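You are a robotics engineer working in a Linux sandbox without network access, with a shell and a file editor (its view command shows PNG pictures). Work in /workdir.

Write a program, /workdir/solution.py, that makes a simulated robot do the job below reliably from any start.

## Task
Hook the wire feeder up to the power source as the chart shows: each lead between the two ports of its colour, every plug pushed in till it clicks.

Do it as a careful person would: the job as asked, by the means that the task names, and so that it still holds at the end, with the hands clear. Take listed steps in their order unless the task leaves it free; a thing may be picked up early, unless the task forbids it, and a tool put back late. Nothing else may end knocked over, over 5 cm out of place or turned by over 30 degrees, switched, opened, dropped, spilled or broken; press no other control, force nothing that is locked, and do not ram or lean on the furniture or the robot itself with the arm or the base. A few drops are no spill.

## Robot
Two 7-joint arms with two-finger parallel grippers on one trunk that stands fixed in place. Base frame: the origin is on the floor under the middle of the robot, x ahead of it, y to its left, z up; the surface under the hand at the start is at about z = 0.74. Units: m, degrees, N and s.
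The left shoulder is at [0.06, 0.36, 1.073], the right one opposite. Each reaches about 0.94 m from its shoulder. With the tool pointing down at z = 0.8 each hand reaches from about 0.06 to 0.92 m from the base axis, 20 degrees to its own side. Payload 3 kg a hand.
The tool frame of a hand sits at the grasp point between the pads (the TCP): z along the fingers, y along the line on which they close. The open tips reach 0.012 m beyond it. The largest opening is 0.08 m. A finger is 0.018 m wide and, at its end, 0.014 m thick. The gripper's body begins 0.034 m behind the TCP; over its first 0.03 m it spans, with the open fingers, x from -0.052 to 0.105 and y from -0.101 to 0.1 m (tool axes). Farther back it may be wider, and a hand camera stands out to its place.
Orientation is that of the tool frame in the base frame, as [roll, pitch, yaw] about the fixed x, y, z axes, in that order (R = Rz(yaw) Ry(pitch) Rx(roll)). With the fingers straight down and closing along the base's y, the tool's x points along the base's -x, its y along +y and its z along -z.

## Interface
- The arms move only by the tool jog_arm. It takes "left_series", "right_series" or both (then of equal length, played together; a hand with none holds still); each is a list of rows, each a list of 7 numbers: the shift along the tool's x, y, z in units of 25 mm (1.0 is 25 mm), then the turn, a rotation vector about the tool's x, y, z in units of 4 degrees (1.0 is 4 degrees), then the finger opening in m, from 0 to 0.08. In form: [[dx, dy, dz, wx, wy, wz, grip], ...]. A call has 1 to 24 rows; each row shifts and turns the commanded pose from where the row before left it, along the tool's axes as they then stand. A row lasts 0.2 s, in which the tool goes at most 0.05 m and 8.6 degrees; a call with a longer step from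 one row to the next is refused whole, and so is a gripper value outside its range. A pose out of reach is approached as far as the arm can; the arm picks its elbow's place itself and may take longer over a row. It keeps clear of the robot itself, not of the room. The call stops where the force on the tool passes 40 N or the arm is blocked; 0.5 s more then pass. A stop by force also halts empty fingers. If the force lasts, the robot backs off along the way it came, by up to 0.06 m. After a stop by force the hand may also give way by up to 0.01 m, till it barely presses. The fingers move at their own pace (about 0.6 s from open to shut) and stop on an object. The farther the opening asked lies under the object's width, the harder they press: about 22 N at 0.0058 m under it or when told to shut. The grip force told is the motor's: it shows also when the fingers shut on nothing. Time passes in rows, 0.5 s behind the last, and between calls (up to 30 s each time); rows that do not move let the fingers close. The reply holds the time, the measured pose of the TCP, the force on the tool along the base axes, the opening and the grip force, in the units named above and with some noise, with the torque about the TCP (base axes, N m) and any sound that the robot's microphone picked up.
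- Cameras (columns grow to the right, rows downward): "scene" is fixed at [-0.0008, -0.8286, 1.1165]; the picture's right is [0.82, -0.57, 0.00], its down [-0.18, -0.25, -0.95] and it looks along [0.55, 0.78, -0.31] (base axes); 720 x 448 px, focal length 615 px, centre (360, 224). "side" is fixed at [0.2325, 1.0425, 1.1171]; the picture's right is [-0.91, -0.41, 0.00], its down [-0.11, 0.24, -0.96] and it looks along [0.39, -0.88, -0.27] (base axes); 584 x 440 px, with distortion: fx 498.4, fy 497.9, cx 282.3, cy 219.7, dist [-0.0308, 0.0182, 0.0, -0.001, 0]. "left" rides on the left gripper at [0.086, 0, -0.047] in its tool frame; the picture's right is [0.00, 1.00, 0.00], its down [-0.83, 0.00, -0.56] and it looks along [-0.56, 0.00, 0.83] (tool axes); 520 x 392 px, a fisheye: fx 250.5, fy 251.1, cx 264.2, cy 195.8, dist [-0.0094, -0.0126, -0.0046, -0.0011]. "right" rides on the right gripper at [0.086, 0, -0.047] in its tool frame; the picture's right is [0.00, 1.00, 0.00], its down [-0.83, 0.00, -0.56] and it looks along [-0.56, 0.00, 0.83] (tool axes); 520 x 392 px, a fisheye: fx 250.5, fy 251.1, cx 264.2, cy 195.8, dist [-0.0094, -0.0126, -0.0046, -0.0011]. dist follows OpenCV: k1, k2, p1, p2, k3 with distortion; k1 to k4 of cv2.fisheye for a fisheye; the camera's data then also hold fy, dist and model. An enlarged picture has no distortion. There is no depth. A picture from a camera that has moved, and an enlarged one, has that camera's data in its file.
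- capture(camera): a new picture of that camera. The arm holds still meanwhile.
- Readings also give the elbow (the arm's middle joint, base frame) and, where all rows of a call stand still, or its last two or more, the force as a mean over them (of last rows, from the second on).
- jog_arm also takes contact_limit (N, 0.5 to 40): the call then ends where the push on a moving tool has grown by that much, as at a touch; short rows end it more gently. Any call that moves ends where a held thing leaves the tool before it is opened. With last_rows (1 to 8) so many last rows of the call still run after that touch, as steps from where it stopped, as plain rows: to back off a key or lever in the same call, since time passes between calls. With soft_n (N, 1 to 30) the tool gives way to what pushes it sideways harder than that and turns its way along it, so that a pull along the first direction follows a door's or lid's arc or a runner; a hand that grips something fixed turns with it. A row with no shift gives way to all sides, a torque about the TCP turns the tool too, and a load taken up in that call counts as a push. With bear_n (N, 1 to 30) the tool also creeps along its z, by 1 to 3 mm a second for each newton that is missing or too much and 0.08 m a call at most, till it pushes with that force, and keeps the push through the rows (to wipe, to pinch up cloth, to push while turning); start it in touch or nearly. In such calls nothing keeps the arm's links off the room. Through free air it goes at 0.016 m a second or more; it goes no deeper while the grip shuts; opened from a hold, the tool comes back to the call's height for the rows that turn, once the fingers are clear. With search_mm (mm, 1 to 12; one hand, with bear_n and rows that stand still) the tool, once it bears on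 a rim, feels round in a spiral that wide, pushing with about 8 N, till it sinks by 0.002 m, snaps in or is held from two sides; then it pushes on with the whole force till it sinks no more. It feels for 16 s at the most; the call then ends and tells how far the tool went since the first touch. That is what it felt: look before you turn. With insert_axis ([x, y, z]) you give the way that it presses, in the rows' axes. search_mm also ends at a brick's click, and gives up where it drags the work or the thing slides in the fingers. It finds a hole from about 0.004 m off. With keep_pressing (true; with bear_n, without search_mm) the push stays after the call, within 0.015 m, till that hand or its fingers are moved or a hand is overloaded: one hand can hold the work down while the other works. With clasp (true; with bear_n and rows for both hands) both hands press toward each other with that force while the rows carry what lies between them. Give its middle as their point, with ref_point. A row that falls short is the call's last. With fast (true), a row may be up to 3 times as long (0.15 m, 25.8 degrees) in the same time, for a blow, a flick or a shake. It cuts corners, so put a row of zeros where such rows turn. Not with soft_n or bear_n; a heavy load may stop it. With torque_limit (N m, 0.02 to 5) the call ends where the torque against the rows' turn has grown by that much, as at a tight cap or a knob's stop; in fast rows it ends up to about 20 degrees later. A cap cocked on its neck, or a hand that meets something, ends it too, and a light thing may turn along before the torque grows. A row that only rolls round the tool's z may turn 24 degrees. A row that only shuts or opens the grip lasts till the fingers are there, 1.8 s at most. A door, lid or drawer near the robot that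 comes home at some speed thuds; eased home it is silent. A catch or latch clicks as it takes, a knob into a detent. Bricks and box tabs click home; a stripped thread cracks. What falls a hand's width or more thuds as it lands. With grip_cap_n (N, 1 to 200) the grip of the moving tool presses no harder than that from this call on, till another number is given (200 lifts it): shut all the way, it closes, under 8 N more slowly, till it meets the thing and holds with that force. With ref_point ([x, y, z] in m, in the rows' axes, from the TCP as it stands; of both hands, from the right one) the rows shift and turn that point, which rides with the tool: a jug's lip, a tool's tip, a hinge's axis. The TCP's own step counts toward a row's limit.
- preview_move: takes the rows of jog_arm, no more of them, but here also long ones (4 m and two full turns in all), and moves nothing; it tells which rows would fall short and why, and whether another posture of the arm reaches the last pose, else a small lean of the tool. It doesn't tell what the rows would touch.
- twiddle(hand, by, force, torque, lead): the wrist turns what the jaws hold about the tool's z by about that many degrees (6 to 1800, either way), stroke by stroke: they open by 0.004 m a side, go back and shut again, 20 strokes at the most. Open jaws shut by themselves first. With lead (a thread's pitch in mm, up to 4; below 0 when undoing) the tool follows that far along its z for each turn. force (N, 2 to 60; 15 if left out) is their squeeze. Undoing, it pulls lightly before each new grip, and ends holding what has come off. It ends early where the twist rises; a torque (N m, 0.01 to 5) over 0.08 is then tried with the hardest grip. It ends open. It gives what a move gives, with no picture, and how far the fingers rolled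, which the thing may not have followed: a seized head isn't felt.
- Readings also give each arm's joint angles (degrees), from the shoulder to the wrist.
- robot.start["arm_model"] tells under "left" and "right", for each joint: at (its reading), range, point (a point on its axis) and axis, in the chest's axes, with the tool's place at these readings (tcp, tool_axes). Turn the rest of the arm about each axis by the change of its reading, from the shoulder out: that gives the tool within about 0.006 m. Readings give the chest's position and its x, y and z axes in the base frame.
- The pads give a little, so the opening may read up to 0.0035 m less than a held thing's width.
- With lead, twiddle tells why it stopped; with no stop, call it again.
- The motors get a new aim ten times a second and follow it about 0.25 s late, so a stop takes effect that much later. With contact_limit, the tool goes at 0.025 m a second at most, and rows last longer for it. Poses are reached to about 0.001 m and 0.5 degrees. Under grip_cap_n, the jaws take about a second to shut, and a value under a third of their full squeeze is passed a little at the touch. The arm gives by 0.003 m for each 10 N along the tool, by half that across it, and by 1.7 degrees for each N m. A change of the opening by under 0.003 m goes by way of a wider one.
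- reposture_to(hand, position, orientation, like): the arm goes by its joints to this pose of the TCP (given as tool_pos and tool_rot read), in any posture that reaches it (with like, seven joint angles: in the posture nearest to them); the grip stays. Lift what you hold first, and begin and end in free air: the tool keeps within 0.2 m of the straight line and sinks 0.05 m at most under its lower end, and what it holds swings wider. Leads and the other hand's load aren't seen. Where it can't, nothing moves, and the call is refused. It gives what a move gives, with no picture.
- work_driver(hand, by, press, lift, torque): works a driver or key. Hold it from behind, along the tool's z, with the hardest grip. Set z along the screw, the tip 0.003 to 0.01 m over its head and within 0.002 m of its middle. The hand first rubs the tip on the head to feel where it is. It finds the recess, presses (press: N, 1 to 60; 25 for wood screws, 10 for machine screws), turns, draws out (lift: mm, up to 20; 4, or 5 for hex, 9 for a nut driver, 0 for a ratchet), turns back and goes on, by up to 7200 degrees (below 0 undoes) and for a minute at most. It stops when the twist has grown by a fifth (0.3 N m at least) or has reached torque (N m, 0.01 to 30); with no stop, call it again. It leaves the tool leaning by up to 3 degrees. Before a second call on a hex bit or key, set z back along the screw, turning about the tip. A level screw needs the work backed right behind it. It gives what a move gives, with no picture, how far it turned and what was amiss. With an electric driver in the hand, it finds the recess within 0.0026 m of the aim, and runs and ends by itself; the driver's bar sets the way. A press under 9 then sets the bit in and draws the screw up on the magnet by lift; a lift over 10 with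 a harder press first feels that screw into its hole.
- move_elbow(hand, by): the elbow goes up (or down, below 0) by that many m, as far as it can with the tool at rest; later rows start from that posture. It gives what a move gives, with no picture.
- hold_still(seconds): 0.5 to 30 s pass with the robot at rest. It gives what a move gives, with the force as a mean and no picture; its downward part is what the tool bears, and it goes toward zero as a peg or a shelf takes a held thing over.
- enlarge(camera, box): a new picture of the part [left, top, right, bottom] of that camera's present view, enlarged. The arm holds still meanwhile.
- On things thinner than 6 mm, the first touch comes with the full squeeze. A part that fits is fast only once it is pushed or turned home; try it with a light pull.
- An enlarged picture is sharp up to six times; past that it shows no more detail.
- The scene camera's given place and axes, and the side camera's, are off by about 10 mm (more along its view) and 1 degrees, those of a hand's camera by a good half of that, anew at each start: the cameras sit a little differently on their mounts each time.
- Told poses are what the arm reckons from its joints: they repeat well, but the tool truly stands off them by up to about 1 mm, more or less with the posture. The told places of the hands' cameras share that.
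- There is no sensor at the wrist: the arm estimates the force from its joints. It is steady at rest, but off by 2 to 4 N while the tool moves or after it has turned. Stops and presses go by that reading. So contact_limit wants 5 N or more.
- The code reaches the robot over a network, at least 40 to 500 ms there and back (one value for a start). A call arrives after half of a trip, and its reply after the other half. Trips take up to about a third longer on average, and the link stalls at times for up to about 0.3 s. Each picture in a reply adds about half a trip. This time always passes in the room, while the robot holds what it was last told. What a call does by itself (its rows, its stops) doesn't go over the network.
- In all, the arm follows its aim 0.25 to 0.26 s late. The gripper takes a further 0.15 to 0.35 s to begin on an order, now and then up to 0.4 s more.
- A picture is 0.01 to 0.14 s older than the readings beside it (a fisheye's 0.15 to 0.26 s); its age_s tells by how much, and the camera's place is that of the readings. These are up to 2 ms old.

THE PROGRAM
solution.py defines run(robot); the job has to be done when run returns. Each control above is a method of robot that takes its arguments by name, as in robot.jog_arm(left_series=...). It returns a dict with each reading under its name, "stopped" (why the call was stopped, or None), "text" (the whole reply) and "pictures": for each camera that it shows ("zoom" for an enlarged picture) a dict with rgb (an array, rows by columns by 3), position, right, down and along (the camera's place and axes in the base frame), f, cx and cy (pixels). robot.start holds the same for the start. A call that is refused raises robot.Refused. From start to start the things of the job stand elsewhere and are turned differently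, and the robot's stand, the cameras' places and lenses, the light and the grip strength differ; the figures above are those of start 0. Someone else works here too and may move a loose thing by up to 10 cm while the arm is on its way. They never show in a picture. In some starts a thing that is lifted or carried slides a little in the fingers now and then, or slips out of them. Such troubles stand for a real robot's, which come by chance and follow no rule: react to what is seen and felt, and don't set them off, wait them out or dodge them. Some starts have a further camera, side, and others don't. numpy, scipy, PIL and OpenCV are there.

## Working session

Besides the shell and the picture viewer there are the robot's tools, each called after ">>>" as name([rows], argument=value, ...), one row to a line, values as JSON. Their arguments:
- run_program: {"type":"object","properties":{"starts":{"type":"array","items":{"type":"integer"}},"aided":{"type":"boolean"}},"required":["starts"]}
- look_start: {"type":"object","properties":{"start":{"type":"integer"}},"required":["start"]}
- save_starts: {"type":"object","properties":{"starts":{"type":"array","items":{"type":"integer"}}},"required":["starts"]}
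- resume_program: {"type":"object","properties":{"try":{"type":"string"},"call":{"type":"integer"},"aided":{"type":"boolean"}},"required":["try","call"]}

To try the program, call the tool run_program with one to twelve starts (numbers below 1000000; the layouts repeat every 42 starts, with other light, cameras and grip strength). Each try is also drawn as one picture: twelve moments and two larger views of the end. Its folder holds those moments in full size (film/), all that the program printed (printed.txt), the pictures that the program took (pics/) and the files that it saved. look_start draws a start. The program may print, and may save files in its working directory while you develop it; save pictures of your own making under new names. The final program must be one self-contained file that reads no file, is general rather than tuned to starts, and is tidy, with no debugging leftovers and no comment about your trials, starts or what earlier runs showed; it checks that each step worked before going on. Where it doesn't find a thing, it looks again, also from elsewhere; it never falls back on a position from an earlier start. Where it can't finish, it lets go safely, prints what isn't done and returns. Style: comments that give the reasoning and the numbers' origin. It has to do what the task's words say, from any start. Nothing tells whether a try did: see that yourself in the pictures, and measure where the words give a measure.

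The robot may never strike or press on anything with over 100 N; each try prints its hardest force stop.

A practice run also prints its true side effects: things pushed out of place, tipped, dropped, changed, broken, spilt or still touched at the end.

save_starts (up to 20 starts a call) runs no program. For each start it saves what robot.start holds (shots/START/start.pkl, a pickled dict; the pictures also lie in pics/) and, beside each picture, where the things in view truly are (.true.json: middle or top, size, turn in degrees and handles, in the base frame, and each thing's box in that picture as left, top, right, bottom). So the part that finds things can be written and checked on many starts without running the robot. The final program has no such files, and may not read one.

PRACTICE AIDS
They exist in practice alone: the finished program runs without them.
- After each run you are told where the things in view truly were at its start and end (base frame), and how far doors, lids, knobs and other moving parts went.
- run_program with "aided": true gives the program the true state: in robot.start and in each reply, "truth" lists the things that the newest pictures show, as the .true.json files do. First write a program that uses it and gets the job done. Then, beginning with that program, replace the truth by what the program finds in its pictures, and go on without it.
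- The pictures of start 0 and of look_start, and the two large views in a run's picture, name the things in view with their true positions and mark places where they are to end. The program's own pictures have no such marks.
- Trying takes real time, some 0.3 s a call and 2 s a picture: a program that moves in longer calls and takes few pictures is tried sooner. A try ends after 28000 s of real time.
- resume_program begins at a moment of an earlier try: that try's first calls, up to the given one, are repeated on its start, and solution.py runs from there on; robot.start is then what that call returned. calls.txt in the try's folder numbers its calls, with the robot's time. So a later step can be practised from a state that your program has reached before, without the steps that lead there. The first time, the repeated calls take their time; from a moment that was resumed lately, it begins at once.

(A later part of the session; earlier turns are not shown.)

```bash
cd /workdir; cat parts/40_plan.py
```

```text
# ---------------------------------------------------------------- planning
#
# A lead that is plugged in arches over the bench in front of the ports, where other plugs lie,
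# and the hand is 0.2 m wide. So the order matters, and some plugs must first be put elsewhere.
# Costs are rough odds of trouble; from HOPELESS on, a move is expected to fail.

HOPELESS = 3.0
SHIFT_COST = 0.6    # of putting a plug down somewhere else
REACH = 0.775       # level, from the shoulder, with the fingers down on the bench
WRIST = (-150, 108)  # yaw of a hand toward its own side
MAX_CHORD = 0.385   # pulled wider than this, a lead drags its other plug along
GRIP_STATION = -0.008  # far enough back for the fingers to clear the panel
# The underside of the gripper's body: ahead of the TCP and to its left.
BODY = np.array([*product((-0.028, 0.028), np.linspace(-0.1, 0.1, 11)), (0.05, 0), (-0.105, 0)])

# Grip the lead at `point` of its line, counted from that end (1 is the plug's middle), with the
# hand turned by `flip`. Put it down at `target`, turned by `turn`; with no target, plug it in.
Move = namedtuple("Move", "colour end hand point flip target turn")


def span(hand, points):
    return np.linalg.norm(points[..., :2] - [0.06, 0.36 * SIDE[hand]], axis=-1)


def ramp(value, width):
    return np.clip(0.5 + value / (2 * width), 0, 1)


def around(points, yaws, offsets):
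    """The offsets (ahead, left) from each of the points, turned by its yaw."""
    return points[..., None, :] + offsets @ np.stack([heading(yaws), heading(yaws + 90)], -2)


def bend(line, point, targets, turns, fixed):
    """Where a lead comes to lie when line[point] is carried to each target and turned (degrees):
    its bends change no more than they must. The far plug may swivel unless it is `fixed`."""
    flat, goals, steps = line[:, :2] @ [1, 1j], targets[:, :2] @ [1, 1j], 12
    pieces, far = np.tile(np.diff(flat), (len(goals), 1)), np.full(len(goals), flat[-2])
    joints = np.tril(np.ones((len(flat) - 1,) * 2))[:, point + 1:-1]
    joints *= np.linspace(1, 0.6, joints.shape[1])  # the bench's friction stiffens the far part
    limit = MAX_CHORD - np.abs(pieces[0, 1:point]).sum()
    for share in np.linspace(0, 1, steps + 1)[1:]:
        held = flat[point] + share * (goals - flat[point])
        pieces = pieces * np.exp(1j * np.radians(turns) / steps)[:, None]
        far = held + (far - held) * limit / np.maximum(np.abs(far - held), limit)
        levers, miss = 1j * pieces[:, :-1] @ joints[:-1], far - held - pieces[:, point:-1].sum(1)
        jacobian = np.stack([levers.real, levers.imag, fixed * np.broadcast_to(joints[-1], levers.shape)], 1)
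        miss = np.stack([miss.real, miss.imag, np.angle((flat[-1] - flat[-2]) / pieces[:, -1])], 1)
        forces = np.linalg.solve(jacobian @ jacobian.swapaxes(1, 2) + 1e-3 * np.eye(3), miss[..., None])
        pieces = pieces * np.exp(1j * (forces * jacobian).sum(1) @ joints.T)
    flat = np.insert(pieces.cumsum(1), 0, 0, axis=1)
    flat += (goals - flat[:, point])[:, None]
    return np.stack([flat.real, flat.imag, np.broadcast_to(line[:, 2], flat.shape)], -1)


class Lie:
    """How a lead lies, seen or foreseen to within `doubt`, and which of its ends are `loose`."""

    def __init__(self, colour, line, loose, doubt):
        self.colour, self.line, self.loose, self.doubt = colour, line, loose, doubt
        self.radii = np.full(len(line) - 1, SHAPES[colour].lead_radius)
        self.radii[[0, 1, -2, -1]] = SHAPES[colour].radius
        self.homing = {}

    def from_end(self, end):
        return self.line[::1 - 2 * end]

    def to_port(self, site, end):
        if end not in self.homing:
            home = site.home(self.colour, end)
            self.homing[end] = Carry(site, self, end, 1, home.centre[None], np.array([home.yaw]), True)
        return self.homing[end]

    def to_bench(self, site, end):
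        """Carries of the plug to places on the bench, and tugs at its cable away from the machines."""
        line, outward = self.from_end(end), 1 - 2 * end
        spots = site.grid(0.035, (site.edge + 0.06 - site.mid[0], -0.12), 0.6, self.radii[0]).reshape(-1, 3)
        spots = spots[np.abs(np.linalg.norm(spots - line[1], axis=1) - 0.24) < 0.2]
        chords = spots - line[-2]
        splay = np.interp(np.linalg.norm(chords, axis=1), [0.12, MAX_CHORD], [0, 50])  # as the lead lies by itself
        if len(spots):
            yield Carry(site, self, end, 1, spots, yaw_of(chords) + outward * (splay - 90), False)
        pulls = np.array(list(product((-0.05, -0.1, -0.15, -0.2), (-0.08, -0.04, 0, 0.04, 0.08), [0])))
        for point in (3, 4, 5, 6, 7):
            yaw = yaw_of(line[point - 1] - line[point + 1])
            yield Carry(site, self, end, point, line[point] + pulls, np.full(len(pulls), 0.5 * yaw), False)


class Carry:
    """One grip on a lead with several targets: what each would cost and how the lead would then lie."""

    def __init__(self, site, lie, end, point, targets, yaws, plugs_in):
        self.lie, self.end, self.point, self.targets, self.plugs_in = lie, end, point, targets, plugs_in
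        self.known, self.outcomes = {}, {}
        line, fixed = lie.from_end(end), len(lie.loose) == 1
        yaw = yaw_of(line[point - 1] - line[point + 1])
        self.flip = 180 if abs(yaw) > WRIST[1] and not plugs_in else 0
        self.turns = np.clip(yaws - yaw, -70, 70) if self.flip else yaws - yaw
        lines = bend(line, point, targets, self.turns, fixed)
        if plugs_in:  # the cable slopes down from its port by 7 mm a piece
            lines[..., 2] = np.maximum(lines[..., 2], site.mid[2] - 0.007 * np.maximum(np.arange(len(line)) - 2.5, 0))
        self.lines = lines[:, ::1 - 2 * end]
        self.path = np.stack(np.broadcast_arrays(line[point], site.drawn_back(line[point], targets), targets), 1)

        # The hand where it grips, then at each target on the bench.
        yaws = np.append(yaw, [] if plugs_in else yaw + self.turns)
        places = np.vstack([line[point], targets])[:len(yaws)] + GRIP_STATION * heading(yaws)
        body = around(places, yaws + self.flip, BODY) + 0.034 * UP
        fingers = around(places, yaws, np.outer([-1, 1], [0, lie.radii[point] + 0.012])) - 0.007 * UP
        self.hand_points = np.concatenate([fingers, body], 1)
        eased = site.room(around(places[0], yaw + self.flip + np.array([0, -15, 15]), BODY)).min(1)
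        self.cost = HOPELESS * ramp(0.006 - eased.max(), lie.doubt) + 0.4 * ramp(0.006 - eased[0], lie.doubt)

        wrists = wrap(yaw + self.flip) + np.outer([0, 1], self.turns)
        strain = np.array([[np.broadcast_to(span(hand, place) - REACH, len(targets))
                            + np.abs(SIDE[hand] * wrist - np.clip(SIDE[hand] * wrist, *WRIST))
                            for place, wrist in zip((places[0], targets), wrists)] for hand in HANDS])
        self.hands, self.in_reach = strain.max(1).argmin(0), strain.max(1).min(0) < 0
        self.cost = self.cost + np.where(self.in_reach, 0, SHIFT_COST)  # one hand must pass it to the other
        chords = lines[:, 1] - (line[-2] if fixed else lines[:, -2])
        self.cost += HOPELESS * ramp(0.06 - (1 - 2 * end) * chords[:, 1], 0.04)  # crossed ends make a loop
        if not plugs_in:
            self.cost += HOPELESS * (ramp(0.04 - site.room(body[1:]).min(1), 0.02)
                                     + fixed * ramp(np.linalg.norm(chords, axis=1) - 0.36, 0.02)
                                     + ramp(site.edge + 0.03 - lines[:, 1, 0], 0.02)
                                     + ramp((lines[..., 0] < site.edge).mean(1) - 0.45, 0.3))
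            self.cost += SHIFT_COST + 0.04 * point + np.linalg.norm(targets - line[point], axis=1)

    def against(self, other):
        """For each target: the cost that the other lead adds if this one lies on top and if it lies
        beneath, whether the carry passes over the other, and whether the two cross afterward."""
        if other not in self.known:
            doubt = max(self.lie.doubt, other.doubt)
            tops = (other.line[1:, 2] + other.line[:-1, 2]) / 2 + other.radii
            harm = np.minimum(0.5 * (np.maximum(tops - self.hand_points[..., 2:], 0) / 0.007) ** 2, HOPELESS)
            overlap = 0.01 + other.radii - distances(self.hand_points, other.line)
            cost = np.full(len(self.targets), (ramp(overlap[0], doubt) * harm[0]).max())
            if not self.plugs_in:
                landing = distances(self.lines[:, ::1 - 2 * self.end][:, :3], other.line) - other.radii
                cost += (ramp(overlap[1:], 0.015) * harm[1:]).max((1, 2)) + 0.3 * ramp(0.01 - landing.min((1, 2)), 0.01)
            passes = crossings(self.path, other.line).sum((1, 2))
            pinned = ramp(0.012 - distances(self.lie.from_end(self.end)[1:2], other.line).min(), doubt)
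            crosses = crossings(self.lines, other.line).any((1, 2))
            if not self.plugs_in and other.loose:  # heaps of loose leads shift and hide each other
                cost += 0.4 * crosses * (not crossings(self.lie.line, other.line).any()) + 0.1 * crosses
            # Carried over a lead that lies on it, a lead winds round that one.
            self.known[other] = cost, cost + 2 * pinned + 0.3 * (passes > 0) + 0.15 * (passes % 2), passes > 0, crosses
        return self.known[other]

    def costs(self, lies, under):
        return self.cost + sum(self.against(other)[(self.lie.colour, other.colour) in under]
                               for other in lies if other is not self.lie)

    def outcome(self, k, lies, under):
        """The lies and the (lower, upper) pairs of leads after the carry to target k."""
        if k not in self.outcomes:
            loose = tuple(end for end in self.lie.loose if end != self.end or not self.plugs_in)
            self.outcomes[k] = Lie(self.lie.colour, self.lines[k], loose, 0.02)
        colour = self.lie.colour
        after = {pair for pair in under if colour not in pair}
        for other in lies:
            if other is not self.lie and self.against(other)[3][k]:
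                if (colour, other.colour) in under:
                    after.add((colour, other.colour))
                if (colour, other.colour) not in under or self.against(other)[2][k]:
                    after.add((other.colour, colour))
        return [self.outcomes[k] if lie is self.lie else lie for lie in lies], after

    def move(self, k):
        return Move(self.lie.colour, self.end, HANDS[self.hands[k]], self.point, self.flip,
                    None if self.plugs_in else self.targets[k], self.turns[k])


def best_order(site, lies, under, bound=np.inf):
    """The least cost of plugging in all loose ends (`bound` at most) and the carry to begin with."""
    level = [(0.0, None, lies, under)]
    for _ in range(sum(len(lie.loose) for lie in lies)):
        best = {}
        for cost, first, lies, under in level:
            cost += 0.02 * sum(len(lie.loose) == 1 for lie in lies)  # other things equal, finish a lead
            loose = frozenset((lie.colour, end) for lie in lies for end in lie.loose)
            for carry in (lie.to_port(site, end) for lie in lies for end in lie.loose):
                total, left = cost + carry.costs(lies, under)[0], loose - {(carry.lie.colour, carry.end)}
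                if total < best.get(left, [bound])[0]:
                    best[left] = (total, first or carry, carry, lies, under)
        level = [(total, first, *carry.outcome(0, lies, under)) for total, first, carry, lies, under in best.values()]
    return level[0][:2] if level else (bound, None)


def good_targets(site, carry, costs):
    """A few targets, well apart, that are cheap and leave the plug where a hand can plug it in."""
    plugs, port = carry.lines[:, 1 - 3 * carry.end], site.port(carry.lie.colour, carry.end)
    onward = np.min([np.maximum(span(hand, plugs) + 0.02, span(hand, port) - 0.02) for hand in HANDS], axis=0)
    ranks = costs + SHIFT_COST * (onward > REACH) + ramp(0.1 - site.room(plugs), 0.05)
    for _ in range(8 if carry.point == 1 else 2):
        k = ranks.argmin()
        if np.isfinite(ranks[k]):
            yield k
            ranks[np.linalg.norm(carry.targets - carry.targets[k], axis=1) < 0.075] = np.inf


def choose_move(site, lies, under, surcharge):
    """The move that starts the cheapest way to finish; `surcharge(move)` is added to its cost.
    A lead is shifted only when its turn has come or it is in the way of the one whose turn it is."""
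    due = best_order(site, lies, under)[1]
    if due is None:
        return None
    plugged = due.outcome(0, lies, under)[0][lies.index(due.lie)]
    firsts = []
    for lie in lies:
        carries = [lie.to_port(site, end) for end in lie.loose]
        if lie is due.lie or max([due.against(lie)[0], *(carry.against(plugged)[0] for carry in carries)]) > 0.15:
            carries += [carry for end in lie.loose for carry in lie.to_bench(site, end)]
        for carry in carries:
            costs = np.where(carry.in_reach, carry.costs(lies, under), np.inf)
            costs += HOPELESS * (costs >= HOPELESS)
            firsts += [(costs[k] + surcharge(carry.move(k)), carry, k) for k in good_targets(site, carry, costs)]
    best, chosen = np.inf, None
    for cost, carry, k in sorted(firsts, key=lambda first: first[0]):
        total = cost + best_order(site, *carry.outcome(k, lies, under), best - cost)[0]
        if total < best - 1e-6:
            best, chosen = total, carry.move(k)
            choose_move.last = (cost, total, carry, k)  # DEV
    return chosen
```

```bash
cd /workdir; cat parts/50_arms.py
```

```text
# ---------------------------------------------------------------- arms

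def pose_at(position, yaw=0.0, lean=0.0, roll=0.0):
    return np.array([*position, yaw, lean, roll], float)


def at_height(pose, z):
    return pose + pose_at((z - pose[2]) * UP)


class Arms:
    """Moves the hands through poses (x, y, z, yaw, lean, roll). jog_arm's rows are relative
    to the commanded pose, so that is tracked here as `aim`."""

    def __init__(self, robot):
        self.robot, self.reading, self.sounds = robot, dict(robot.start), Counter()
        self.aim = {hand: np.zeros(6) for hand in HANDS}
        self.aim = {hand: self.measured(hand) for hand in HANDS}
        self.opening = dict.fromkeys(HANDS, 0.08)

    def call(self, control, **arguments):
        reply = getattr(self.robot, control)(**arguments)
        self.reading.update(reply)
        self.sounds.update(sound for sound in ("snap", "pop") if sound in str(reply.get("heard")))
        return reply

    def measured(self, hand):
        axes = Rotation.from_euler("xyz", self.reading[hand + "_tool_rot"], degrees=True).as_matrix()
        yaw, pitch, roll = Rotation.from_matrix(axes @ hand_axes()).as_euler("ZYX", degrees=True)
        yaw = self.aim[hand][3] + wrap(yaw - self.aim[hand][3])
        return pose_at(self.reading[hand + "_tool_pos"], yaw, -pitch, roll)

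    def gap(self, hand):
        return self.reading[hand + "_finger_gap"]

    def force(self, hand):
        return np.array(self.reading[hand + "_contact_force"], float)

    def rows(self, hand, path):
        rows = []
        for start, end in zip(path, path[1:]):
            axes = hand_axes(*start[3:])
            turn = Rotation.from_matrix(axes.T @ hand_axes(*end[3:])).as_rotvec(degrees=True)
            rows.append(np.round([*(end - start)[:3] @ axes / 0.025, *turn / 4, self.opening[hand]], 5).tolist())
        return rows

    def divide(self, goals, step, turn):
        """Poses by hand and row, so that the hands arrive at their goals together."""
        path = [np.array([self.aim[hand] for hand in goals])]
        for poses in zip(*goals.values()):
            change = poses - path[-1]
            count = max(*np.linalg.norm(change[:, :3], axis=1) / step, *np.abs(change[:, 3:]).sum(1) / turn)
            path += list(np.linspace(path[-1], poses, int(np.ceil(count)) + 1)[1:])
        return dict(zip(goals, map(list, zip(*path))))

    def reaches(self, hand, *poses):
        """Whether the arm can go through these poses from where it is."""
        rows = self.rows(hand, self.divide({hand: poses}, 0.3, 45)[hand])
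        return "fall short" not in self.call("preview_move", **{hand + "_series": rows})["text"]

    def move_hands(self, goals, step=0.045, settle=0, pressing=False, **options):
        """Take each hand in `goals` through its list of poses. True unless a call was stopped."""
        paths = {hand: path + path[-1:] * settle for hand, path in self.divide(goals, step, 8).items()}
        stopped = False
        for first in range(0, max(map(len, paths.values())) - 1, 24):
            series = {hand + "_series": self.rows(hand, path[first:first + 25]) for hand, path in paths.items()}
            stopped = stopped or self.call("jog_arm", **series, **options)["stopped"]
        for hand, path in paths.items():  # only a hand that presses stays short of its aim
            self.aim[hand] = path[-1] if pressing and not stopped else self.measured(hand)
        return not stopped

    def unwind(self, hand, pose):
        """Row by row the shoulder's joints drift against each other toward their ends. Go to this
        pose, which must be in free air, with the elbow upright again."""
        turn = Rotation.from_matrix(hand_axes(*pose[3:])).as_euler("xyz", degrees=True)
        try:
            self.call("reposture_to", hand=hand, position=pose[:3].tolist(), orientation=turn.tolist(),
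                      like=[0, 10, 0, 130, 0, 60, 0])
        except self.robot.Refused:
            log("REFUSED", pose)  # DEV
            return
        self.aim[hand] = self.measured(hand)

    def wound_up(self, hand):
        return abs(self.reading[hand + "_joint angles"][2]) > 35

    def is_at(self, hand, pose):
        return np.all(np.abs(self.measured(hand) - pose) < np.repeat([0.01, 5], 3))

    def move(self, hand, *poses, **options):
        return self.move_hands({hand: poses}, **options)

    def grip(self, hand, opening):
        self.opening[hand] = opening
        self.move(hand, settle=1)
```

```bash
cd /workdir; cat parts/60_job.py
```

```text
# ---------------------------------------------------------------- the job

LEAN = 5.0            # lifts the front of the gripper's body over the machines' low front step
CARRY_HEIGHT = 0.095  # over the bench: a held plug passes above the seated ones
STAND_OFF = 0.028     # of a plug's tip from its port while it is measured
PLAY = 0.010          # of the open fingers round a plug; more would touch the next port's plug


class GiveUp(Exception):
    pass


class Job:
    def __init__(self, robot):
        self.arms = Arms(robot)
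        self.mounts = {hand: np.zeros(6) for hand in HANDS}
        self.cameras = {}     # by hand: a picture and the pose at which it was taken
        self.bench_logs = {}  # by hand
        self.site = None
        self.front = None     # x of the machines' fronts
        self.seated = set()   # (colour, end) of the plugs that have clicked in
        self.history = []     # (move, whether it worked)

    # ------------------------------------------------------------ looking

    def capture(self, hand):
        picture = self.arms.call("capture", camera=hand)["pictures"][hand]
        self.cameras[hand] = picture, self.arms.measured(hand)
        return picture

    def look(self, hand, point=None, pixels=None):
        """A sight from this hand: all of its view, or so many pixels round a point, enlarged."""
        pose = self.arms.measured(hand)
        if point is None:
            picture = self.capture(hand)
        else:
            picture, then = self.cameras[hand]
            point = then[:3] + hand_axes(*then[3:]) @ ((point - pose[:3]) @ hand_axes(*pose[3:]))
            corner = np.clip(View(picture, self.mounts[hand]).project(point) - pixels / 2,
                             0, np.array(picture["rgb"].shape[1::-1]) - pixels).astype(int)
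            box = [*corner.tolist(), *(corner + pixels).tolist()]
            picture = self.arms.call("enlarge", camera=hand, box=box)["pictures"]["zoom"]
        sight = Sight(picture, self.mounts[hand], pose, self.arms.gap(hand), self.site, self.bench_logs.get(hand))
        self.bench_logs.setdefault(hand, sight.bench_logs)
        return sight

    def travel(self, poses, settle=3):
        """Move raised hands to these poses, round the machines' front corners. Whether they got there."""
        arms, limit = self.arms, np.append(self.front - 0.03, np.full(5, np.inf))
        arms.move_hands({hand: [np.minimum(arms.aim[hand], limit), np.minimum(pose, limit), pose]
                         for hand, pose in poses.items()}, settle=settle)
        for hand, pose in poses.items():
            in_the_open = pose[2] > BENCH_Z + 0.2 and pose[0] < self.front - 0.1
            if in_the_open and (arms.wound_up(hand) or not arms.is_at(hand, pose)):
                arms.unwind(hand, pose)
                arms.move(hand, pose, settle=2)
        return all(arms.is_at(hand, pose) for hand, pose in poses.items())

    def go(self, hand, pose, *later, settle=3):
        """Move one hand while the other gets out of its way, and of its way to the `later` poses."""
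        other, poses = OTHER[hand], {hand: pose}
        aside = max(SIDE[other] * p[1] + 0.34 for p in (pose, *later))
        if SIDE[other] * self.arms.aim[other][1] < aside or self.arms.aim[other][2] < BENCH_Z + 0.2:
            poses[other] = pose_at([self.front - 0.17, SIDE[other] * max(aside + 0.06, 0.2), BENCH_Z + 0.22])
        return self.travel(poses, settle)

    def find_machines(self):
        """Rough panels from left to right, and the pictures that show them."""
        found = []
        for x, y, lean in ((0.4, -0.05, 10), (0.36, 0.1, 20), (0.36, -0.2, 20)):
            poses = {hand: pose_at([x, y + 0.22 * SIDE[hand], 1.0], lean=lean) for hand in HANDS}
            # The hands may start over the machines, so they come back before they come down.
            self.arms.move_hands({hand: [at_height(pose, max(self.arms.aim[hand][2], 1.0)), pose]
                                  for hand, pose in poses.items()}, settle=3)
            shots = [(hand, self.capture(hand)) for hand in HANDS]
            found += [pair for hand, picture in shots for pair in find_panels(View(picture, self.mounts[hand]))]
            panels = [panel for score, panel in sorted(found, key=lambda pair: -pair[0]) if score > 0.5]
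            for panel in panels[1:]:
                if abs(panel[1] - panels[0][1]) > 0.9 * MACHINE_WIDTH:
                    return sorted([panels[0], panel], key=lambda p: -p[1]), shots
        raise GiveUp("the two machines' ports were not found")

    def calibrate(self):
        """The cameras' told poses are 6 mm off and a bore forgives 1.5 mm. Pictures of the ports
        from well-spread hand orientations give both the ports' places and the cameras' errors."""
        for _ in range(3):
            panels, shots = self.find_machines()
            self.front = (panels[0][0] + panels[1][0]) / 2
            for hand, panel in zip(HANDS, panels):
                for yaw, lean, roll, back, up in ((0, -12, 0, 0.12, 0.14), (30, 12, 25, 0.14, 0.11), (0, 30, 0, 0.14, 0.11),
                                                  (-30, 12, -25, 0.14, 0.11), (0, 12, 0, 0.08, 0.06)):
                    yaw += panel[3]
                    self.go(hand, pose_at(panel[:3] - back * heading(yaw) + up * UP, yaw, lean, roll))
                    shots.append((hand, self.capture(hand)))
            panels, mounts, sightings = adjust(shots, panels, self.mounts)
            colours = [port_colours([s for s in sightings if s[2] == m], panels[m], mounts) for m in (0, 1)]
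            log("CAL", panels, mounts, len(sightings), colours); note("cal", panels=panels, mounts=mounts)  # DEV
            if all(colours) and len(sightings) >= 30:
                self.site, self.mounts = Site(panels, colours), mounts
                return
        raise GiveUp("the ports could not be measured")

    def look_down(self, back, aside, lean):
        """A sight from each hand, high over the bench."""
        x, y, z = self.site.mid[0] - back, self.site.mid[1], self.site.bench + 0.22
        self.arms.opening = dict.fromkeys(HANDS, 0.08)
        self.travel({hand: pose_at([x, y + SIDE[hand] * aside, z], lean=lean) for hand in HANDS})
        return [self.look(hand) for hand in HANDS]

    def survey(self):
        """The leads by colour, and the (lower, upper) pairs of those that cross."""
        site, sights, leads = self.site, [], {}
        for count, station in enumerate(((0.135, 0.16, -25), (0.16, 0.4, -20), (0.22, 0.26, -10))):
            sights += self.look_down(*station)
            if site.edge is None:
                if not count:
                    continue
                site.map_bench(sights)
                note("site", edge=site.edge, standing=site.standing)  # DEV
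            if not count:
                site.follow_panels(sights)
            for colour in COLOURS:
                ends = [end for end in (0, 1) if (colour, end) in self.seated]
                leads[colour] = find_lead(sights, colour, ends, site)
            if all(lead and lead.score > SURE or not self.loose(colour) for colour, lead in leads.items()):
                break
        leads = {colour: lead for colour, lead in leads.items() if lead}
        return leads, set(count_under(sights, leads))

    def loose(self, colour):
        return tuple(end for end in (0, 1) if (colour, end) not in self.seated)

    def locate(self, hand, plug, flip, later):
        """The exact pose of a plug on the bench from two close looks, or None if it has gone."""
        site, yaw = self.site, wrap(plug.yaw + flip)
        spots = around(plug.centre, yaw, np.array(list(product((0.03, 0, -0.03), (0.055, -0.055)))))
        room = np.minimum(site.room(around(spots, yaw, BODY)).min(1), 0.02) - np.maximum(span(hand, spots) - 0.74, 0)
        self.arms.opening[hand], sights = 0.05, []
        for pose in (at_height(pose_at(spots[room.argmax()], yaw, -6), site.bench + 0.125),
                     at_height(self.grip_pose(plug, flip), site.bench + 0.08)):
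            if not self.go(hand, pose, plug.centre, *later):
                return None
            sights.append(self.look(hand, plug.centre, 200))
        score, found = fit_plug(sights, plug, [0.004, 0.004, 0.003, 7, 5])
        log("LOCATE %.2f paint %.2f" % (score, painted(sights, found)), (found.centre - plug.centre) * 1000, versus(found)); note("locate", guess=vars_of(plug), found=vars_of(found))  # DEV
        return found if score > 0.42 and painted(sights, found) > 0.5 else None

    def measure_held(self, hand, plug, end):
        """The pose of the held plug in front of its port, or None. A hand's own camera looks along
        the plug, so the other hand's looks from the side, over the plugs next to it. Both
        pictures are tied to the outlines on the panel, which cancels the arms' errors."""
        other, panel = OTHER[hand], self.site.panels[end]
        inward, yaw = heading(panel[3]), panel[3] - 64 * SIDE[other]
        self.arms.opening[other] = 0.08
        self.arms.move(other, pose_at(plug.at(0.025) - 0.3 * direction(yaw, -12), yaw, 15), settle=3)
        sights = [self.look(other, plug.at(0.025), 96), self.look(hand, plug.centre, 170)]
        for sight, way in zip(sights, (inward, np.cross(UP, inward))):
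            score, shift = register(sight, panel, np.array([way, UP]), 0.004)
            log("  REG %.2f" % score, shift * 1000)  # DEV
            if score > 0.25:
                sight.position = sight.position - shift
        score, found = fit_plug(sights, plug, [0.003, 0.001, 0.002, 2, 6])
        log("HELD %.2f paint %.2f" % (score, painted(sights[1:], found)), (found.at(found.shape.tip) - plug.at(plug.shape.tip)) * 1000, "yaw %.1f pitch %.1f" % (found.yaw - panel[3], found.pitch), versus(found)); note("held", guess=vars_of(plug), found=vars_of(found), panel=panel)  # DEV
        return found if score > 0.38 and painted(sights[1:], found) > 0.4 else None

    # ------------------------------------------------------------ handling

    def grip_pose(self, plug, flip):
        """The pose that grips a plug from above. Near a machine the hand may stand askew, as the
        closing fingers turn the plug square."""
        place = plug.at(GRIP_STATION) + 0.002 * UP
        place[2] = max(place[2], self.site.bench + 0.0148)  # the tips then just clear the bench
        askew = np.array([0, -8, 8, -15, 15, -22, 22])
        yaws = wrap(plug.yaw + flip) + askew
        room = np.minimum(self.site.room(around(place, yaws, BODY)).min(1), 0.006)
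        return pose_at(place, yaws[room.argmax()], LEAN + np.clip(-plug.pitch if flip else plug.pitch, -20, 25))

    def holds(self, hand, width):
        """The pads give up to 3.5 mm; a plug caught askew or with a cable reads wider."""
        return -0.0035 < self.arms.gap(hand) - width < 0.002

    def take(self, hand, pose, axis, width):
        """Come down on something of this axis and width and shut the fingers. Whether they hold it."""
        arms = self.arms
        arms.opening[hand] = width + PLAY + 0.02 * abs(axis @ heading(pose[3] + 90))
        arms.move(hand, at_height(pose, max(pose[2] + 0.04, self.site.bench + 0.075)), settle=2)
        if not arms.move(hand, pose, step=0.005, contact_limit=8):
            log("BLOCKED", (arms.aim[hand] - pose)[:3] * 1000)  # DEV
            arms.move(hand, arms.aim[hand] + pose_at(0.001 * UP))
        if arms.aim[hand][2] - pose[2] > 0.01:
            return False
        arms.grip(hand, 0.0)
        log("GRIP %.1f" % (1000 * (arms.gap(hand) - width)))  # DEV
        return self.holds(hand, width)

    def let_go(self, hand):
        arms = self.arms
        if arms.opening[hand] == 0:
            arms.grip(hand, max(arms.gap(hand), 0.012) + PLAY)
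        arms.move(hand, at_height(arms.aim[hand], max(arms.aim[hand][2], BENCH_Z + 0.13)), step=0.025)

    def route(self, start, goal):
        """Up, back from the machines, and across to over the goal."""
        turning = pose_at(self.site.drawn_back(start[:3], goal[:3]), *start[3:])
        return [at_height(pose, self.site.bench + CARRY_HEIGHT) for pose in (start, turning, goal)]

    def carry(self, hand, goal, width):
        return self.arms.move(hand, *self.route(self.arms.aim[hand], goal), step=0.025) and self.arms.gap(hand) > width / 2

    def put_down(self, hand, pose, width):
        if not self.carry(hand, pose, width):
            return False
        self.arms.move(hand, pose + pose_at(0.035 * UP), step=0.02)
        self.arms.move(hand, pose + pose_at(0.001 * UP), step=0.005, contact_limit=8)
        return True

    def line_up(self, hand, plug, end):
        """The pose that brings the held plug's tip, level and square, to the mouth of its port, or
        None if the plug sits too badly in the fingers for that. `plug` is its expected pose."""
        arms, home, port = self.arms, self.site.home(plug.colour, end), self.site.port(plug.colour, end)
        for _ in range(3):
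            plug = self.measure_held(hand, plug, end)
            if plug is None or not self.holds(hand, 2 * plug.shape.radius):
                return None
            pose = arms.measured(hand)
            mouth = pose_at(port, pose[3] + np.clip(home.yaw - plug.yaw, -4, 4), np.clip(pose[4] - plug.pitch, -5, 18))
            mouth[:3] += port - moved(plug, pose, mouth).at(plug.shape.tip)
            lined_up = moved(plug, pose, mouth)
            # The fingers reach 9 mm ahead of the TCP and must not meet the panel before the plug does.
            if abs(lined_up.pitch) > 4 or (lined_up.at(plug.shape.shoulder) - mouth[:3]) @ home.axis < 0.013:
                return None
            if abs(mouth[4] - pose[4]) < 5:
                return mouth
            arms.move(hand, mouth - pose_at(STAND_OFF * home.axis), step=0.01)
            plug = moved(plug, pose, arms.measured(hand))
        return None

    def enter(self, hand, mouth, inward):
        """Feel for the bore round the pose `mouth`. Returns the pose at its true mouth and the
        force reading in free air, or None. The rim resists with 9 N, the bore with 3 to 5."""
        arms, ways = self.arms, np.array([np.cross(UP, inward), UP])
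        for offset in ((0, 0), (0, 1), (0, -1), (1, 0), (-1, 0), (1, 1), (-1, -1), (-1, 1), (1, -1), (0, 2), (0, -2)):
            start = mouth + pose_at(0.0015 * np.array(offset) @ ways)
            arms.move(hand, start - pose_at(0.006 * inward), step=0.01)
            arms.move(hand, start - pose_at(0.003 * inward), settle=2)
            free = arms.force(hand)
            for aim in np.arange(0.002, 0.0081, 0.002):
                if not arms.move(hand, start + pose_at(aim * inward), pressing=True):
                    return None
                depth, force = (arms.measured(hand) - start)[:3] @ inward, (free - arms.force(hand)) @ inward
                log("  ENTER", offset, "%.1f %.1f" % (depth * 1000, force))  # DEV
                if depth > 0.003 and force < 8:
                    return start, free
                if force >= 8:
                    break
            arms.move(hand, start - pose_at(0.004 * inward))
        return None

    def push(self, hand, inward, free):
        """Push the held plug along its bore, over the catch (9 to 15 N). Whether it clicked."""
        arms, start, snaps = self.arms, self.arms.aim[hand], self.arms.sounds["snap"]
        limit = min(arms.reading[hand + "_grip_force"] - 3, 24)  # beyond this the fingers slide
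        for _ in range(16):
            load = arms.force(hand) - free
            force, clicked = -load @ inward, arms.sounds["snap"] > snaps
            log("  PUSH %.1f" % (1000 * (arms.measured(hand) - start)[:3] @ inward), load, clicked)  # DEV
            if clicked and force > 13:
                break
            # The arm bends aside as it pushes, which would jam the plug: give way to side loads.
            aside = load + force * inward
            step = 0.00025 * unit(aside) * np.clip(np.linalg.norm(aside) - 1.5, 0, 4)
            step += inward * np.clip((limit - force) / 3000, 0, 0.0025)  # the arm's stiffness is 3 N/mm
            if not arms.move(hand, arms.aim[hand] + pose_at(step), pressing=True):
                break
        arms.move(hand, arms.measured(hand))
        return arms.sounds["snap"] > snaps

    def plug_in(self, hand, plug, end):
        """Take the plug that the hand has just gripped to its port and push it home."""
        arms, home, grip = self.arms, self.site.home(plug.colour, end), self.arms.aim[hand]
        ready = self.ready_pose(plug.colour, end)
        ready[2] += (grip[:3] - plug.at(GRIP_STATION))[2]
        if not (self.carry(hand, ready, 2 * plug.shape.radius) and arms.move(hand, ready, step=0.015)):
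            return False
        for _ in range(2):
            mouth = self.line_up(hand, moved(plug, grip, arms.measured(hand)), end)
            if mouth is None:
                break
            entered = self.enter(hand, mouth, home.axis)
            if entered and self.push(hand, home.axis, entered[1]):
                return True
            out = (mouth - arms.aim[hand])[:3] @ home.axis - STAND_OFF
            arms.move(hand, arms.aim[hand] + pose_at(out * home.axis), step=0.005)
        return False

    def ready_pose(self, colour, end):
        home, shape = self.site.home(colour, end), SHAPES[colour]
        return pose_at(home.at(GRIP_STATION + shape.shoulder - shape.tip - STAND_OFF), home.yaw, LEAN)

    def perform(self, move, lie):
        """Carry out a planned move, leaving the hand open and raised. Whether it worked."""
        arms, hand, line, k = self.arms, move.hand, lie.from_end(move.end), move.point
        piece, width = Plug(move.colour, line[k], line[k - 1] - line[k + 1]), 2 * lie.radii[k]
        grip = self.grip_pose(piece, move.flip)
        if move.target is None:
            goal = self.ready_pose(move.colour, move.end)
        else:
            goal = self.grip_pose(Plug(move.colour, move.target, heading(piece.yaw + move.turn)), move.flip)
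        self.go(hand, at_height(pose_at(grip[:3], grip[3]), self.site.bench + 0.14), goal, settle=1)
        if not arms.reaches(hand, grip, *self.route(grip, goal), goal):
            return False
        if k == 1:
            piece = self.locate(hand, piece, move.flip, [goal])
        done = False
        if piece and self.take(hand, self.grip_pose(piece, move.flip), piece.axis, width):
            grip = arms.aim[hand]
            done = self.plug_in(hand, piece, move.end) if move.target is None else self.put_down(hand, goal, width)
            if not done and arms.gap(hand) > 0.003:
                self.put_down(hand, grip, 0.006)
        self.let_go(hand)
        return done

    def inspect(self):
        """Look at all ports from close by, press home what stands proud, and note what is seated."""
        arms, site = self.arms, self.site
        for end, hand in enumerate(HANDS):
            panel = site.panels[end]
            inward = heading(panel[3])
            arms.opening[hand] = 0.08
            self.go(hand, pose_at(panel[:3] - 0.03 * inward + 0.11 * UP, panel[3], -5))
            sight = self.look(hand, panel[:3] - 0.02 * inward, 350)
            sight.position = sight.position - register(sight, panel, np.eye(3)[:2], 0.012)[1]
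            for colour in COLOURS:
                home = site.home(colour, end)
                score, plug = fit_plug([sight], home, [0.004, 0.0005, 0.0005, 1, 1])
                proud = (home.centre - plug.centre) @ inward
                log("INSPECT", colour, end, "%.2f %.2f %.1f" % (score, painted([sight], plug), proud * 1000))  # DEV
                if score < 0.45 or painted([sight], plug) < 0.6 or proud < -0.004:
                    self.seated.discard((colour, end))
                elif proud > 0.0035 or (colour, end) not in self.seated:  # the catch is 5 mm from home
                    self.press_home(plug, end)

    def press_home(self, plug, end):
        """Push on a plug that is in its bore. It is seated if it clicks, or was home and stays put."""
        hand, home = min(HANDS, key=lambda hand: span(hand, plug.centre)), self.site.home(plug.colour, end)
        pose = pose_at(plug.at(GRIP_STATION) + 0.004 * UP, home.yaw, LEAN)
        self.seated.discard((plug.colour, end))
        self.go(hand, pose + pose_at(0.08 * UP))
        if self.take(hand, pose, plug.axis, 2 * plug.shape.radius):
            if self.push(hand, home.axis, self.arms.force(hand)) or (home.centre - plug.centre) @ home.axis < 0.0035:
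                self.seated.add((plug.colour, end))
        self.let_go(hand)

    # ------------------------------------------------------------ the whole

    def surcharge(self, move, leads):
        """Steers the plan away from leads seen badly and from going round in circles."""
        same = [(past, worked) for past, worked in self.history if past[:2] == move[:2]]
        kind = (move.point, move.target is None)
        failures = sum(not worked and (past.point, past.target is None) == kind for past, worked in same[-3:])
        shifts = sum(past.target is not None for past, _ in same) * (move.target is not None)
        return 0.7 * failures ** 2 + 0.4 * shifts + 8 * max(SURE - leads[move.colour].score, 0)

    def work(self):
        self.calibrate()
        pops = 0
        for _ in range(45):  # a layout takes 12 to 20 moves
            if self.arms.reading["clock"] > TIME_CAP: break  # DEV
            if len(self.seated) == 10 or self.arms.sounds["pop"] > pops:
                pops = self.arms.sounds["pop"]
                self.inspect()
                if len(self.seated) == 10:
                    return
            leads, under = self.survey()
            lies = {colour: Lie(colour, lead.line[[0, 1, *range(2, LINKS + 3, 2), -2, -1]], self.loose(colour), 0.004)
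                    for colour, lead in leads.items()}
            move = choose_move(self.site, list(lies.values()), under, lambda move: self.surcharge(move, leads))
            log_plan(self, leads, under, move)  # DEV
            if move is None:
                raise GiveUp("no loose plug was found within reach")
            worked = self.perform(move, lies[move.colour])
            log("RESULT", worked)  # DEV
            self.history.append((move, worked))
            if worked and move.target is None:
                self.seated.add((move.colour, move.end))
        raise GiveUp("too many attempts")

    def stand_clear(self):
        for hand in HANDS:
            self.let_go(hand)
        self.arms.move_hands({hand: [pose_at([0.36, 0.3 * SIDE[hand], 1.04])] for hand in HANDS})


def run(robot):
    robot = Rec(robot)  # DEV
    job = Job(robot)
    try:
        job.work()
        print("All ten plugs have clicked into the ports of their colours.")
    except (GiveUp, robot.Refused) as reason:
        missing = [f"{colour} at the {('left', 'right')[end]} machine" for colour in COLOURS for end in job.loose(colour)]
        print(f"Stopped: {reason}. Not plugged in: {', '.join(missing) or 'none, but unchecked'}.")
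    job.stand_clear()
```

```bash
cd /workdir; cat parts/10_geom.py parts/15_plugs.py parts/20_ports.py parts/38_site.py
```

```text
from collections import Counter, namedtuple
from itertools import combinations, product

import cv2
import numpy as np
from scipy import ndimage
from scipy.optimize import least_squares, linear_sum_assignment
from scipy.spatial.transform import Rotation

HANDS = ("left", "right")
OTHER = {"left": "right", "right": "left"}
SIDE = {"left": 1.0, "right": -1.0}
UP = np.array([0.0, 0.0, 1.0])
COLOURS = ("black", "grey", "green", "blue", "red")

BENCH_Z = 0.74        # as specified; the calibration refines it
PORT_HEIGHT = 0.045   # bore axis over the bench
PORT_PITCH = 0.049
RING_RADIUS = 0.0190  # outer edge of the white outline round each port
MACHINE_WIDTH = 0.264


def direction(yaw, pitch):
    """Unit vector at this yaw and pitch (degrees)."""
    yaw, pitch = np.broadcast_arrays(np.radians(yaw), np.radians(pitch))
    return np.stack([np.cos(yaw) * np.cos(pitch), np.sin(yaw) * np.cos(pitch), np.sin(pitch)], -1)


def heading(yaw):
    return direction(yaw, 0.0)


def yaw_of(vector):
    return np.degrees(np.arctan2(vector[..., 1], vector[..., 0]))


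def wrap(angle):
    return (angle + 180.0) % 360.0 - 180.0


def unit(vector):
    return vector / (np.linalg.norm(vector, axis=-1, keepdims=True) + 1e-12)


def crossings(a, b):
    """Which pieces of the line a cross which pieces of the line b, seen from above."""
    def straddles(p, q):
        start, way = q[..., None, :-1, :], np.diff(q, axis=-2)[..., None, :, :]
        off = p[..., None, :] - start
        left = way[..., 0] * off[..., 1] > way[..., 1] * off[..., 0]
        return left[..., :-1, :] != left[..., 1:, :]
    return straddles(a, b) & np.swapaxes(straddles(b, a), -1, -2)


def distances(points, line):
    """From each point to each piece of the line, seen from above."""
    way, off = np.diff(line[..., :2], axis=-2)[..., None, :, :], points[..., None, :2] - line[..., None, :-1, :2]
    share = np.clip((off * way).sum(-1) / ((way * way).sum(-1) + 1e-12), 0, 1)
    return np.linalg.norm(off - share[..., None] * way, axis=-1)


def hand_axes(yaw=0.0, lean=0.0, roll=0.0):
    """Tool axes with the fingers down, the camera trailing and the tips leant forward."""
    turn = Rotation.from_euler("ZYX", [yaw, -lean, roll], degrees=True).as_matrix()
    return turn @ np.diag([-1.0, 1.0, -1.0])


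class View:
    """A hand camera's picture. `mount` is the calibrated error of the camera's told pose:
    a shift and a rotation vector, both in the camera's own axes."""

    def __init__(self, picture, mount):
        self.picture = picture
        self.rgb = np.ascontiguousarray(picture["rgb"])
        told = np.array([picture["right"], picture["down"], picture["along"]], float)
        self.position = np.asarray(picture["position"], float) + mount[:3] @ told
        self.axes = Rotation.from_rotvec(mount[3:6]).as_matrix().T @ told
        self.focal = np.array([picture["f"], picture.get("fy", picture["f"])], float)
        self.centre = np.array([picture["cx"], picture["cy"]], float) - 0.5
        self.model = picture.get("model")
        self.dist = picture.get("dist")

    def project(self, points):
        x, y, z = np.moveaxis((points - self.position) @ self.axes.T, -1, 0)
        if self.model == "fisheye":
            r = np.hypot(x, y) + 1e-12
            t = np.minimum(np.arctan2(r, z), 1.35)
            k, t2 = self.dist, t * t
            scale = t * (1 + t2 * (k[0] + t2 * (k[1] + t2 * (k[2] + t2 * k[3])))) / r
        else:
            scale = 1.0 / np.maximum(z, 1e-4)
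        return np.stack([x * scale, y * scale], -1) * self.focal + self.centre

    def sample(self, image, points):
        """Values of `image` (same size as the picture) at these points; 0 outside it."""
        pixels = self.project(points).astype(np.float32)
        return sample_pixels(image, pixels)


def sample_pixels(image, pixels):
    flat = pixels.reshape(-1, 2).astype(np.float32)
    padded = np.zeros((-(-len(flat) // 512) * 512, 2), np.float32)  # remap wants a 2-D map
    padded[:len(flat)] = flat
    values = cv2.remap(image, padded.reshape(-1, 512, 2), None, cv2.INTER_LINEAR)
    return values.reshape(len(padded), -1)[:len(flat)].reshape(pixels.shape[:-1] + image.shape[2:])


# A plug, measured in calibrated pictures. Stations run along its axis from its middle toward
# the tip: a cone from `rear` to `neck`, the barrel on to `collar`, a metal collar on to
# `shoulder` (which meets the panel when the plug is home), then the pin on to `tip`.
Shape = namedtuple("Shape", "rear neck collar shoulder tip radius pin_radius lead_radius")
SHAPES = {colour: Shape(*np.array(millimetres) / 1000) for colour, millimetres in {
    "black": (-37, -25, 12, 19, 37, 12.2, 6.3, 4.0),
    "grey": (-31, -19, 12, 19, 31, 10.9, 7.8, 2.9),
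    "green": (-32, -20, 9, 16, 32, 8.7, 3.3, 3.2),
    "blue": (-33, -21, 8, 15, 33, 9.3, 4.3, 3.3),
    "red": (-33, -21, 8, 15, 33, 9.3, 4.3, 3.3)}.items()}
LEAD_LENGTH = 0.495  # between the two plugs' middles


class Plug:
    """A plug's middle and the unit vector toward its tip."""

    def __init__(self, colour, centre, axis):
        self.colour, self.shape = colour, SHAPES[colour]
        self.centre, self.axis = np.array(centre, float), unit(np.array(axis, float))
        self.yaw = yaw_of(self.axis)
        self.pitch = float(np.degrees(np.arcsin(self.axis[2])))

    def at(self, station):
        return self.centre + np.multiply.outer(station, self.axis)



def moved(plug, start, end):
    """A held plug after the hand has gone from one pose to the other."""
    turn = hand_axes(*end[3:]) @ hand_axes(*start[3:]).T
    return Plug(plug.colour, end[:3] + turn @ (plug.centre - start[:3]), turn @ plug.axis)

# ---------------------------------------------------------------- ports and calibration

def port_centres(panel):
    """The five bores of a panel (x, y, z of the middle one, yaw of the way in)."""
    return panel[:3] + np.arange(-2, 3)[:, None] * PORT_PITCH * heading(panel[3] + 90)


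def log_grey(view):
    return np.log(view.rgb.astype(np.float32).mean(2) + 8)


def find_panels(view):
    """Rough (score, panel) pairs: rows of five bright outlines on dark with a dark bore."""
    step = 0.002
    xs, ys = np.arange(0.35, 1.0, step), np.arange(-0.7, 0.7, step)
    grid = np.stack(np.broadcast_arrays(xs[:, None], ys[None, :], BENCH_Z + PORT_HEIGHT), -1)
    image = log_grey(view)
    bore = view.sample(image, grid)
    score = np.zeros(grid.shape[:2], np.float32)
    angles = np.linspace(0, 2 * np.pi, 12, endpoint=False)
    for angle in angles:
        out = np.array([0, np.cos(angle), np.sin(angle)])
        ring = view.sample(image, grid + out * (RING_RADIUS - 0.0012))
        beyond = view.sample(image, grid + out * (RING_RADIUS + 0.0035))
        score += np.tanh((ring - np.maximum(beyond, bore - 0.2)) / 0.3) * (beyond > 0) / len(angles)
    score = ndimage.maximum_filter(score, 3)
    best, best_yaw = np.full(score.shape, -1.0), np.zeros(score.shape)
    for yaw in range(-24, 25):
        shifts = np.rint(port_centres(np.array([0, 0, 0, yaw]))[:, :2] / step).astype(int)
        row = np.array([np.roll(score, tuple(-s), (0, 1)) for s in shifts])
        row = (row.mean(0) + row.min(0)) / 2
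        best_yaw[row > best] = yaw
        best = np.maximum(best, row)
    found = []
    for _ in range(2):
        i, j = np.unravel_index(best.argmax(), best.shape)
        found.append((best[i, j], np.append(grid[i, j], best_yaw[i, j])))
        best[:, np.abs(ys - ys[j]) < 0.9 * MACHINE_WIDTH] = -1
    return found


def measure_ring(view, image, centre, yaw, slack):
    """Pixel of the middle of the port outline within `slack` of `centre`, or None.
    It works in the panel's plane, where the outline is a circle."""
    plane = np.array([heading(yaw + 90), UP])
    step = 0.0005
    half, reach = 46, int(slack / step)
    span = np.arange(-half - reach, half + reach + 1) * step
    flat = np.stack(np.meshgrid(span, span), -1)
    patch = view.sample(image, centre + flat @ plane)
    radius = np.linalg.norm(flat, axis=-1)[reach:-reach, reach:-reach] - RING_RADIUS
    edge = -radius * np.exp(-(radius / 0.0016) ** 2) / (radius + RING_RADIUS + 1e-4)
    match = cv2.matchTemplate(patch, edge.astype(np.float32), cv2.TM_CCORR)
    centre = centre + (np.array(cv2.minMaxLoc(match)[3]) - reach) * step @ plane
    # Harmonics 0 and 2 of the edge's radius take up errors of scale and slant; 1 is the offset.
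    angles = np.linspace(0, 2 * np.pi, 72, endpoint=False)
    basis = np.stack([np.ones(72), np.cos(angles), np.sin(angles),
                      np.cos(2 * angles), np.sin(2 * angles)], 1)
    radii = RING_RADIUS + np.linspace(-0.003, 0.003, 61)
    for _ in range(2):
        spokes = view.sample(image, centre + radii[None, :, None] * (basis[:, 1:3] @ plane)[:, None])
        fall = -ndimage.gaussian_filter1d(spokes, 4, axis=1, order=1, mode="nearest")
        at = radii[fall.argmax(1)]
        strong = (np.ptp(spokes, axis=1) > 0.3) & (fall.max(1) > 0.01) & (spokes.min(1) > 2)
        good = strong
        for limit in (0.0015, 0.0008, 0.0005, 0.0005):
            if good.sum() < 50:
                return None
            fit = np.linalg.lstsq(basis[good], at[good], rcond=None)[0]
            good = strong & (np.abs(basis @ fit - at) < limit)
        centre = centre + fit[1:3] @ plane
    return view.project(centre) if good.sum() >= 62 else None


def adjust(shots, panels, mounts):
    """Fit both panels and both camera mounts to the outlines in `shots` (hand, picture).
    Returns the panels, the mounts and the sightings (hand, picture, panel, port, pixel)."""
    def unpack(x):
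        return ([np.array([*x[3 * m:3 * m + 2], x[6], x[3 * m + 2]]) for m in (0, 1)],
                {"left": x[7:13], "right": x[13:19]})

    def misfit(x):
        panels, mounts = unpack(x)
        centres = np.array([port_centres(panel) for panel in panels])
        pixels = {id(picture): View(picture, mounts[hand]).project(centres) for hand, picture in shots}
        errors = [(pixels[id(picture)][m, k] - pixel) / 0.4 for _, picture, m, k, pixel in sightings]
        # The mounts are specified to be off by some 6 mm and 0.6 degrees.
        return np.concatenate(errors + [mounts[hand] / np.repeat([0.006, 0.011], 3) for hand in HANDS])

    for slack in (0.018, 0.008):
        sightings = []
        for hand, picture in shots:
            view = View(picture, mounts[hand])
            image = log_grey(view)
            for m, panel in enumerate(panels):
                for k, centre in enumerate(port_centres(panel)):
                    pixel = measure_ring(view, image, centre, panel[3], slack)
                    if pixel is not None:
                        sightings.append((hand, picture, m, k, pixel))
        x = np.concatenate([panels[0][[0, 1, 3]], panels[1][[0, 1, 3]], panels[0][2:3],
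                            mounts["left"], mounts["right"]])
        panels, mounts = unpack(least_squares(misfit, x, loss="soft_l1", x_scale="jac").x)
    sightings = [s for s in sightings if np.linalg.norm(
        View(s[1], mounts[s[0]]).project(port_centres(panels[s[2]])[s[3]]) - s[4]) < 2]
    return panels, mounts, sightings



# ---------------------------------------------------------------- the bench and the machines

def port_colours(sightings, panel, mounts):
    """The colours of a panel's five ports, from the band inside each outline."""
    angles = np.linspace(0, 2 * np.pi, 16, endpoint=False)
    band = 0.0155 * np.stack([np.cos(angles), np.sin(angles)], 1) @ [heading(panel[3] + 90), UP]
    samples = [[] for _ in COLOURS]
    for hand, picture, _, k, _ in sightings:
        view, centre = View(picture, mounts[hand]), port_centres(panel)[k]
        paint, plate = np.log(np.median(view.sample(view.rgb, centre + [band, 1.45 * band]), axis=1) + 8)
        samples[k].append((paint - plate) @ TO_RATIOS)
    if not all(samples):
        return None
    found = np.array([np.median(sample, axis=0) for sample in samples])
    known = np.array([PAINTS[colour][0] for colour in COLOURS])
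    return [COLOURS[c] for c in linear_sum_assignment(((found[:, None] - known) ** 2).sum(-1))[1]]


class Site:
    """The two panels from left to right, with their ports' colours, and the free room on the bench."""

    def __init__(self, panels, colours):
        self.panels, self.colours = panels, colours
        self.mid = (panels[0][:3] + panels[1][:3]) / 2
        self.bench = self.mid[2] - PORT_HEIGHT
        self.cells = self.grid(0.005, (-0.5, 0.3), 0.85, 0.0)
        self.edge = self.standing = self.distance = None

    def port(self, colour, end):
        return port_centres(self.panels[end])[self.colours[end].index(colour)]

    def home(self, colour, end):
        """The plug as it sits when pushed right in."""
        inward = heading(self.panels[end][3])
        return Plug(colour, self.port(colour, end) - SHAPES[colour].shoulder * inward, inward)

    def grid(self, step, ahead, wide, height):
        xs, ys = self.mid[0] + np.arange(*ahead, step), self.mid[1] + np.arange(-wide, wide, step)
        return np.stack(np.broadcast_arrays(xs[:, None], ys[None], self.bench + height), -1)

    def map_bench(self, sights):
        """Find the bench's near edge and what stands beside the machines, such as the chart."""
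        free = ndimage.median_filter(seen(sights, "bench", self.cells), 3) > 0.7
        ahead, aside = np.moveaxis(self.cells - self.mid, -1, 0)[:2]
        rows = ndimage.minimum_filter1d(free[:, np.abs(aside[0]) < 0.45].mean(1), 5, origin=-2)
        self.edge = self.cells[np.argmax(rows > 0.45), 0, 0]
        broad = ndimage.binary_opening(ndimage.uniform_filter(1.0 * free, 5) < 0.6, np.ones((11, 11)))
        self.standing = broad & (ahead > -0.07) & (np.abs(aside) > 0.3)
        self.map_machines()

    def map_machines(self):
        blocked = self.standing.copy()
        for panel in self.panels:
            off = self.cells - panel[:3]
            blocked |= (off @ heading(panel[3]) > 0) & (np.abs(off @ heading(panel[3] + 90)) < MACHINE_WIDTH / 2)
        self.distance = 0.005 * (ndimage.distance_transform_edt(~blocked) - 0.5)

    def room(self, points):
        """Level distance to the nearest thing that stands on the bench."""
        cells = np.moveaxis(points[..., :2] - self.cells[0, 0, :2], -1, 0) / 0.005
        return ndimage.map_coordinates(self.distance, cells, order=1, mode="nearest")

    def follow_panels(self, sights):
        """The machines stand loose, so keep track of them in a sight of each."""
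        for panel, sight in zip(self.panels, sights):
            score, shift = register(sight, panel, np.eye(3)[:2], 0.012)
            log("  PANEL %.2f" % score, shift * 1000)  # DEV
            if score > 0.6 and np.linalg.norm(shift) > 0.003:
                panel[:3] += shift
                self.map_machines()

    def drawn_back(self, start, goals):
        """The point behind `start` from which a raised hand can swing across to each goal."""
        x = np.minimum(start[0], np.maximum(goals[..., :1], self.mid[0] - 0.1))
        return start + (x - start[0]) * [1, 0, 0]
```

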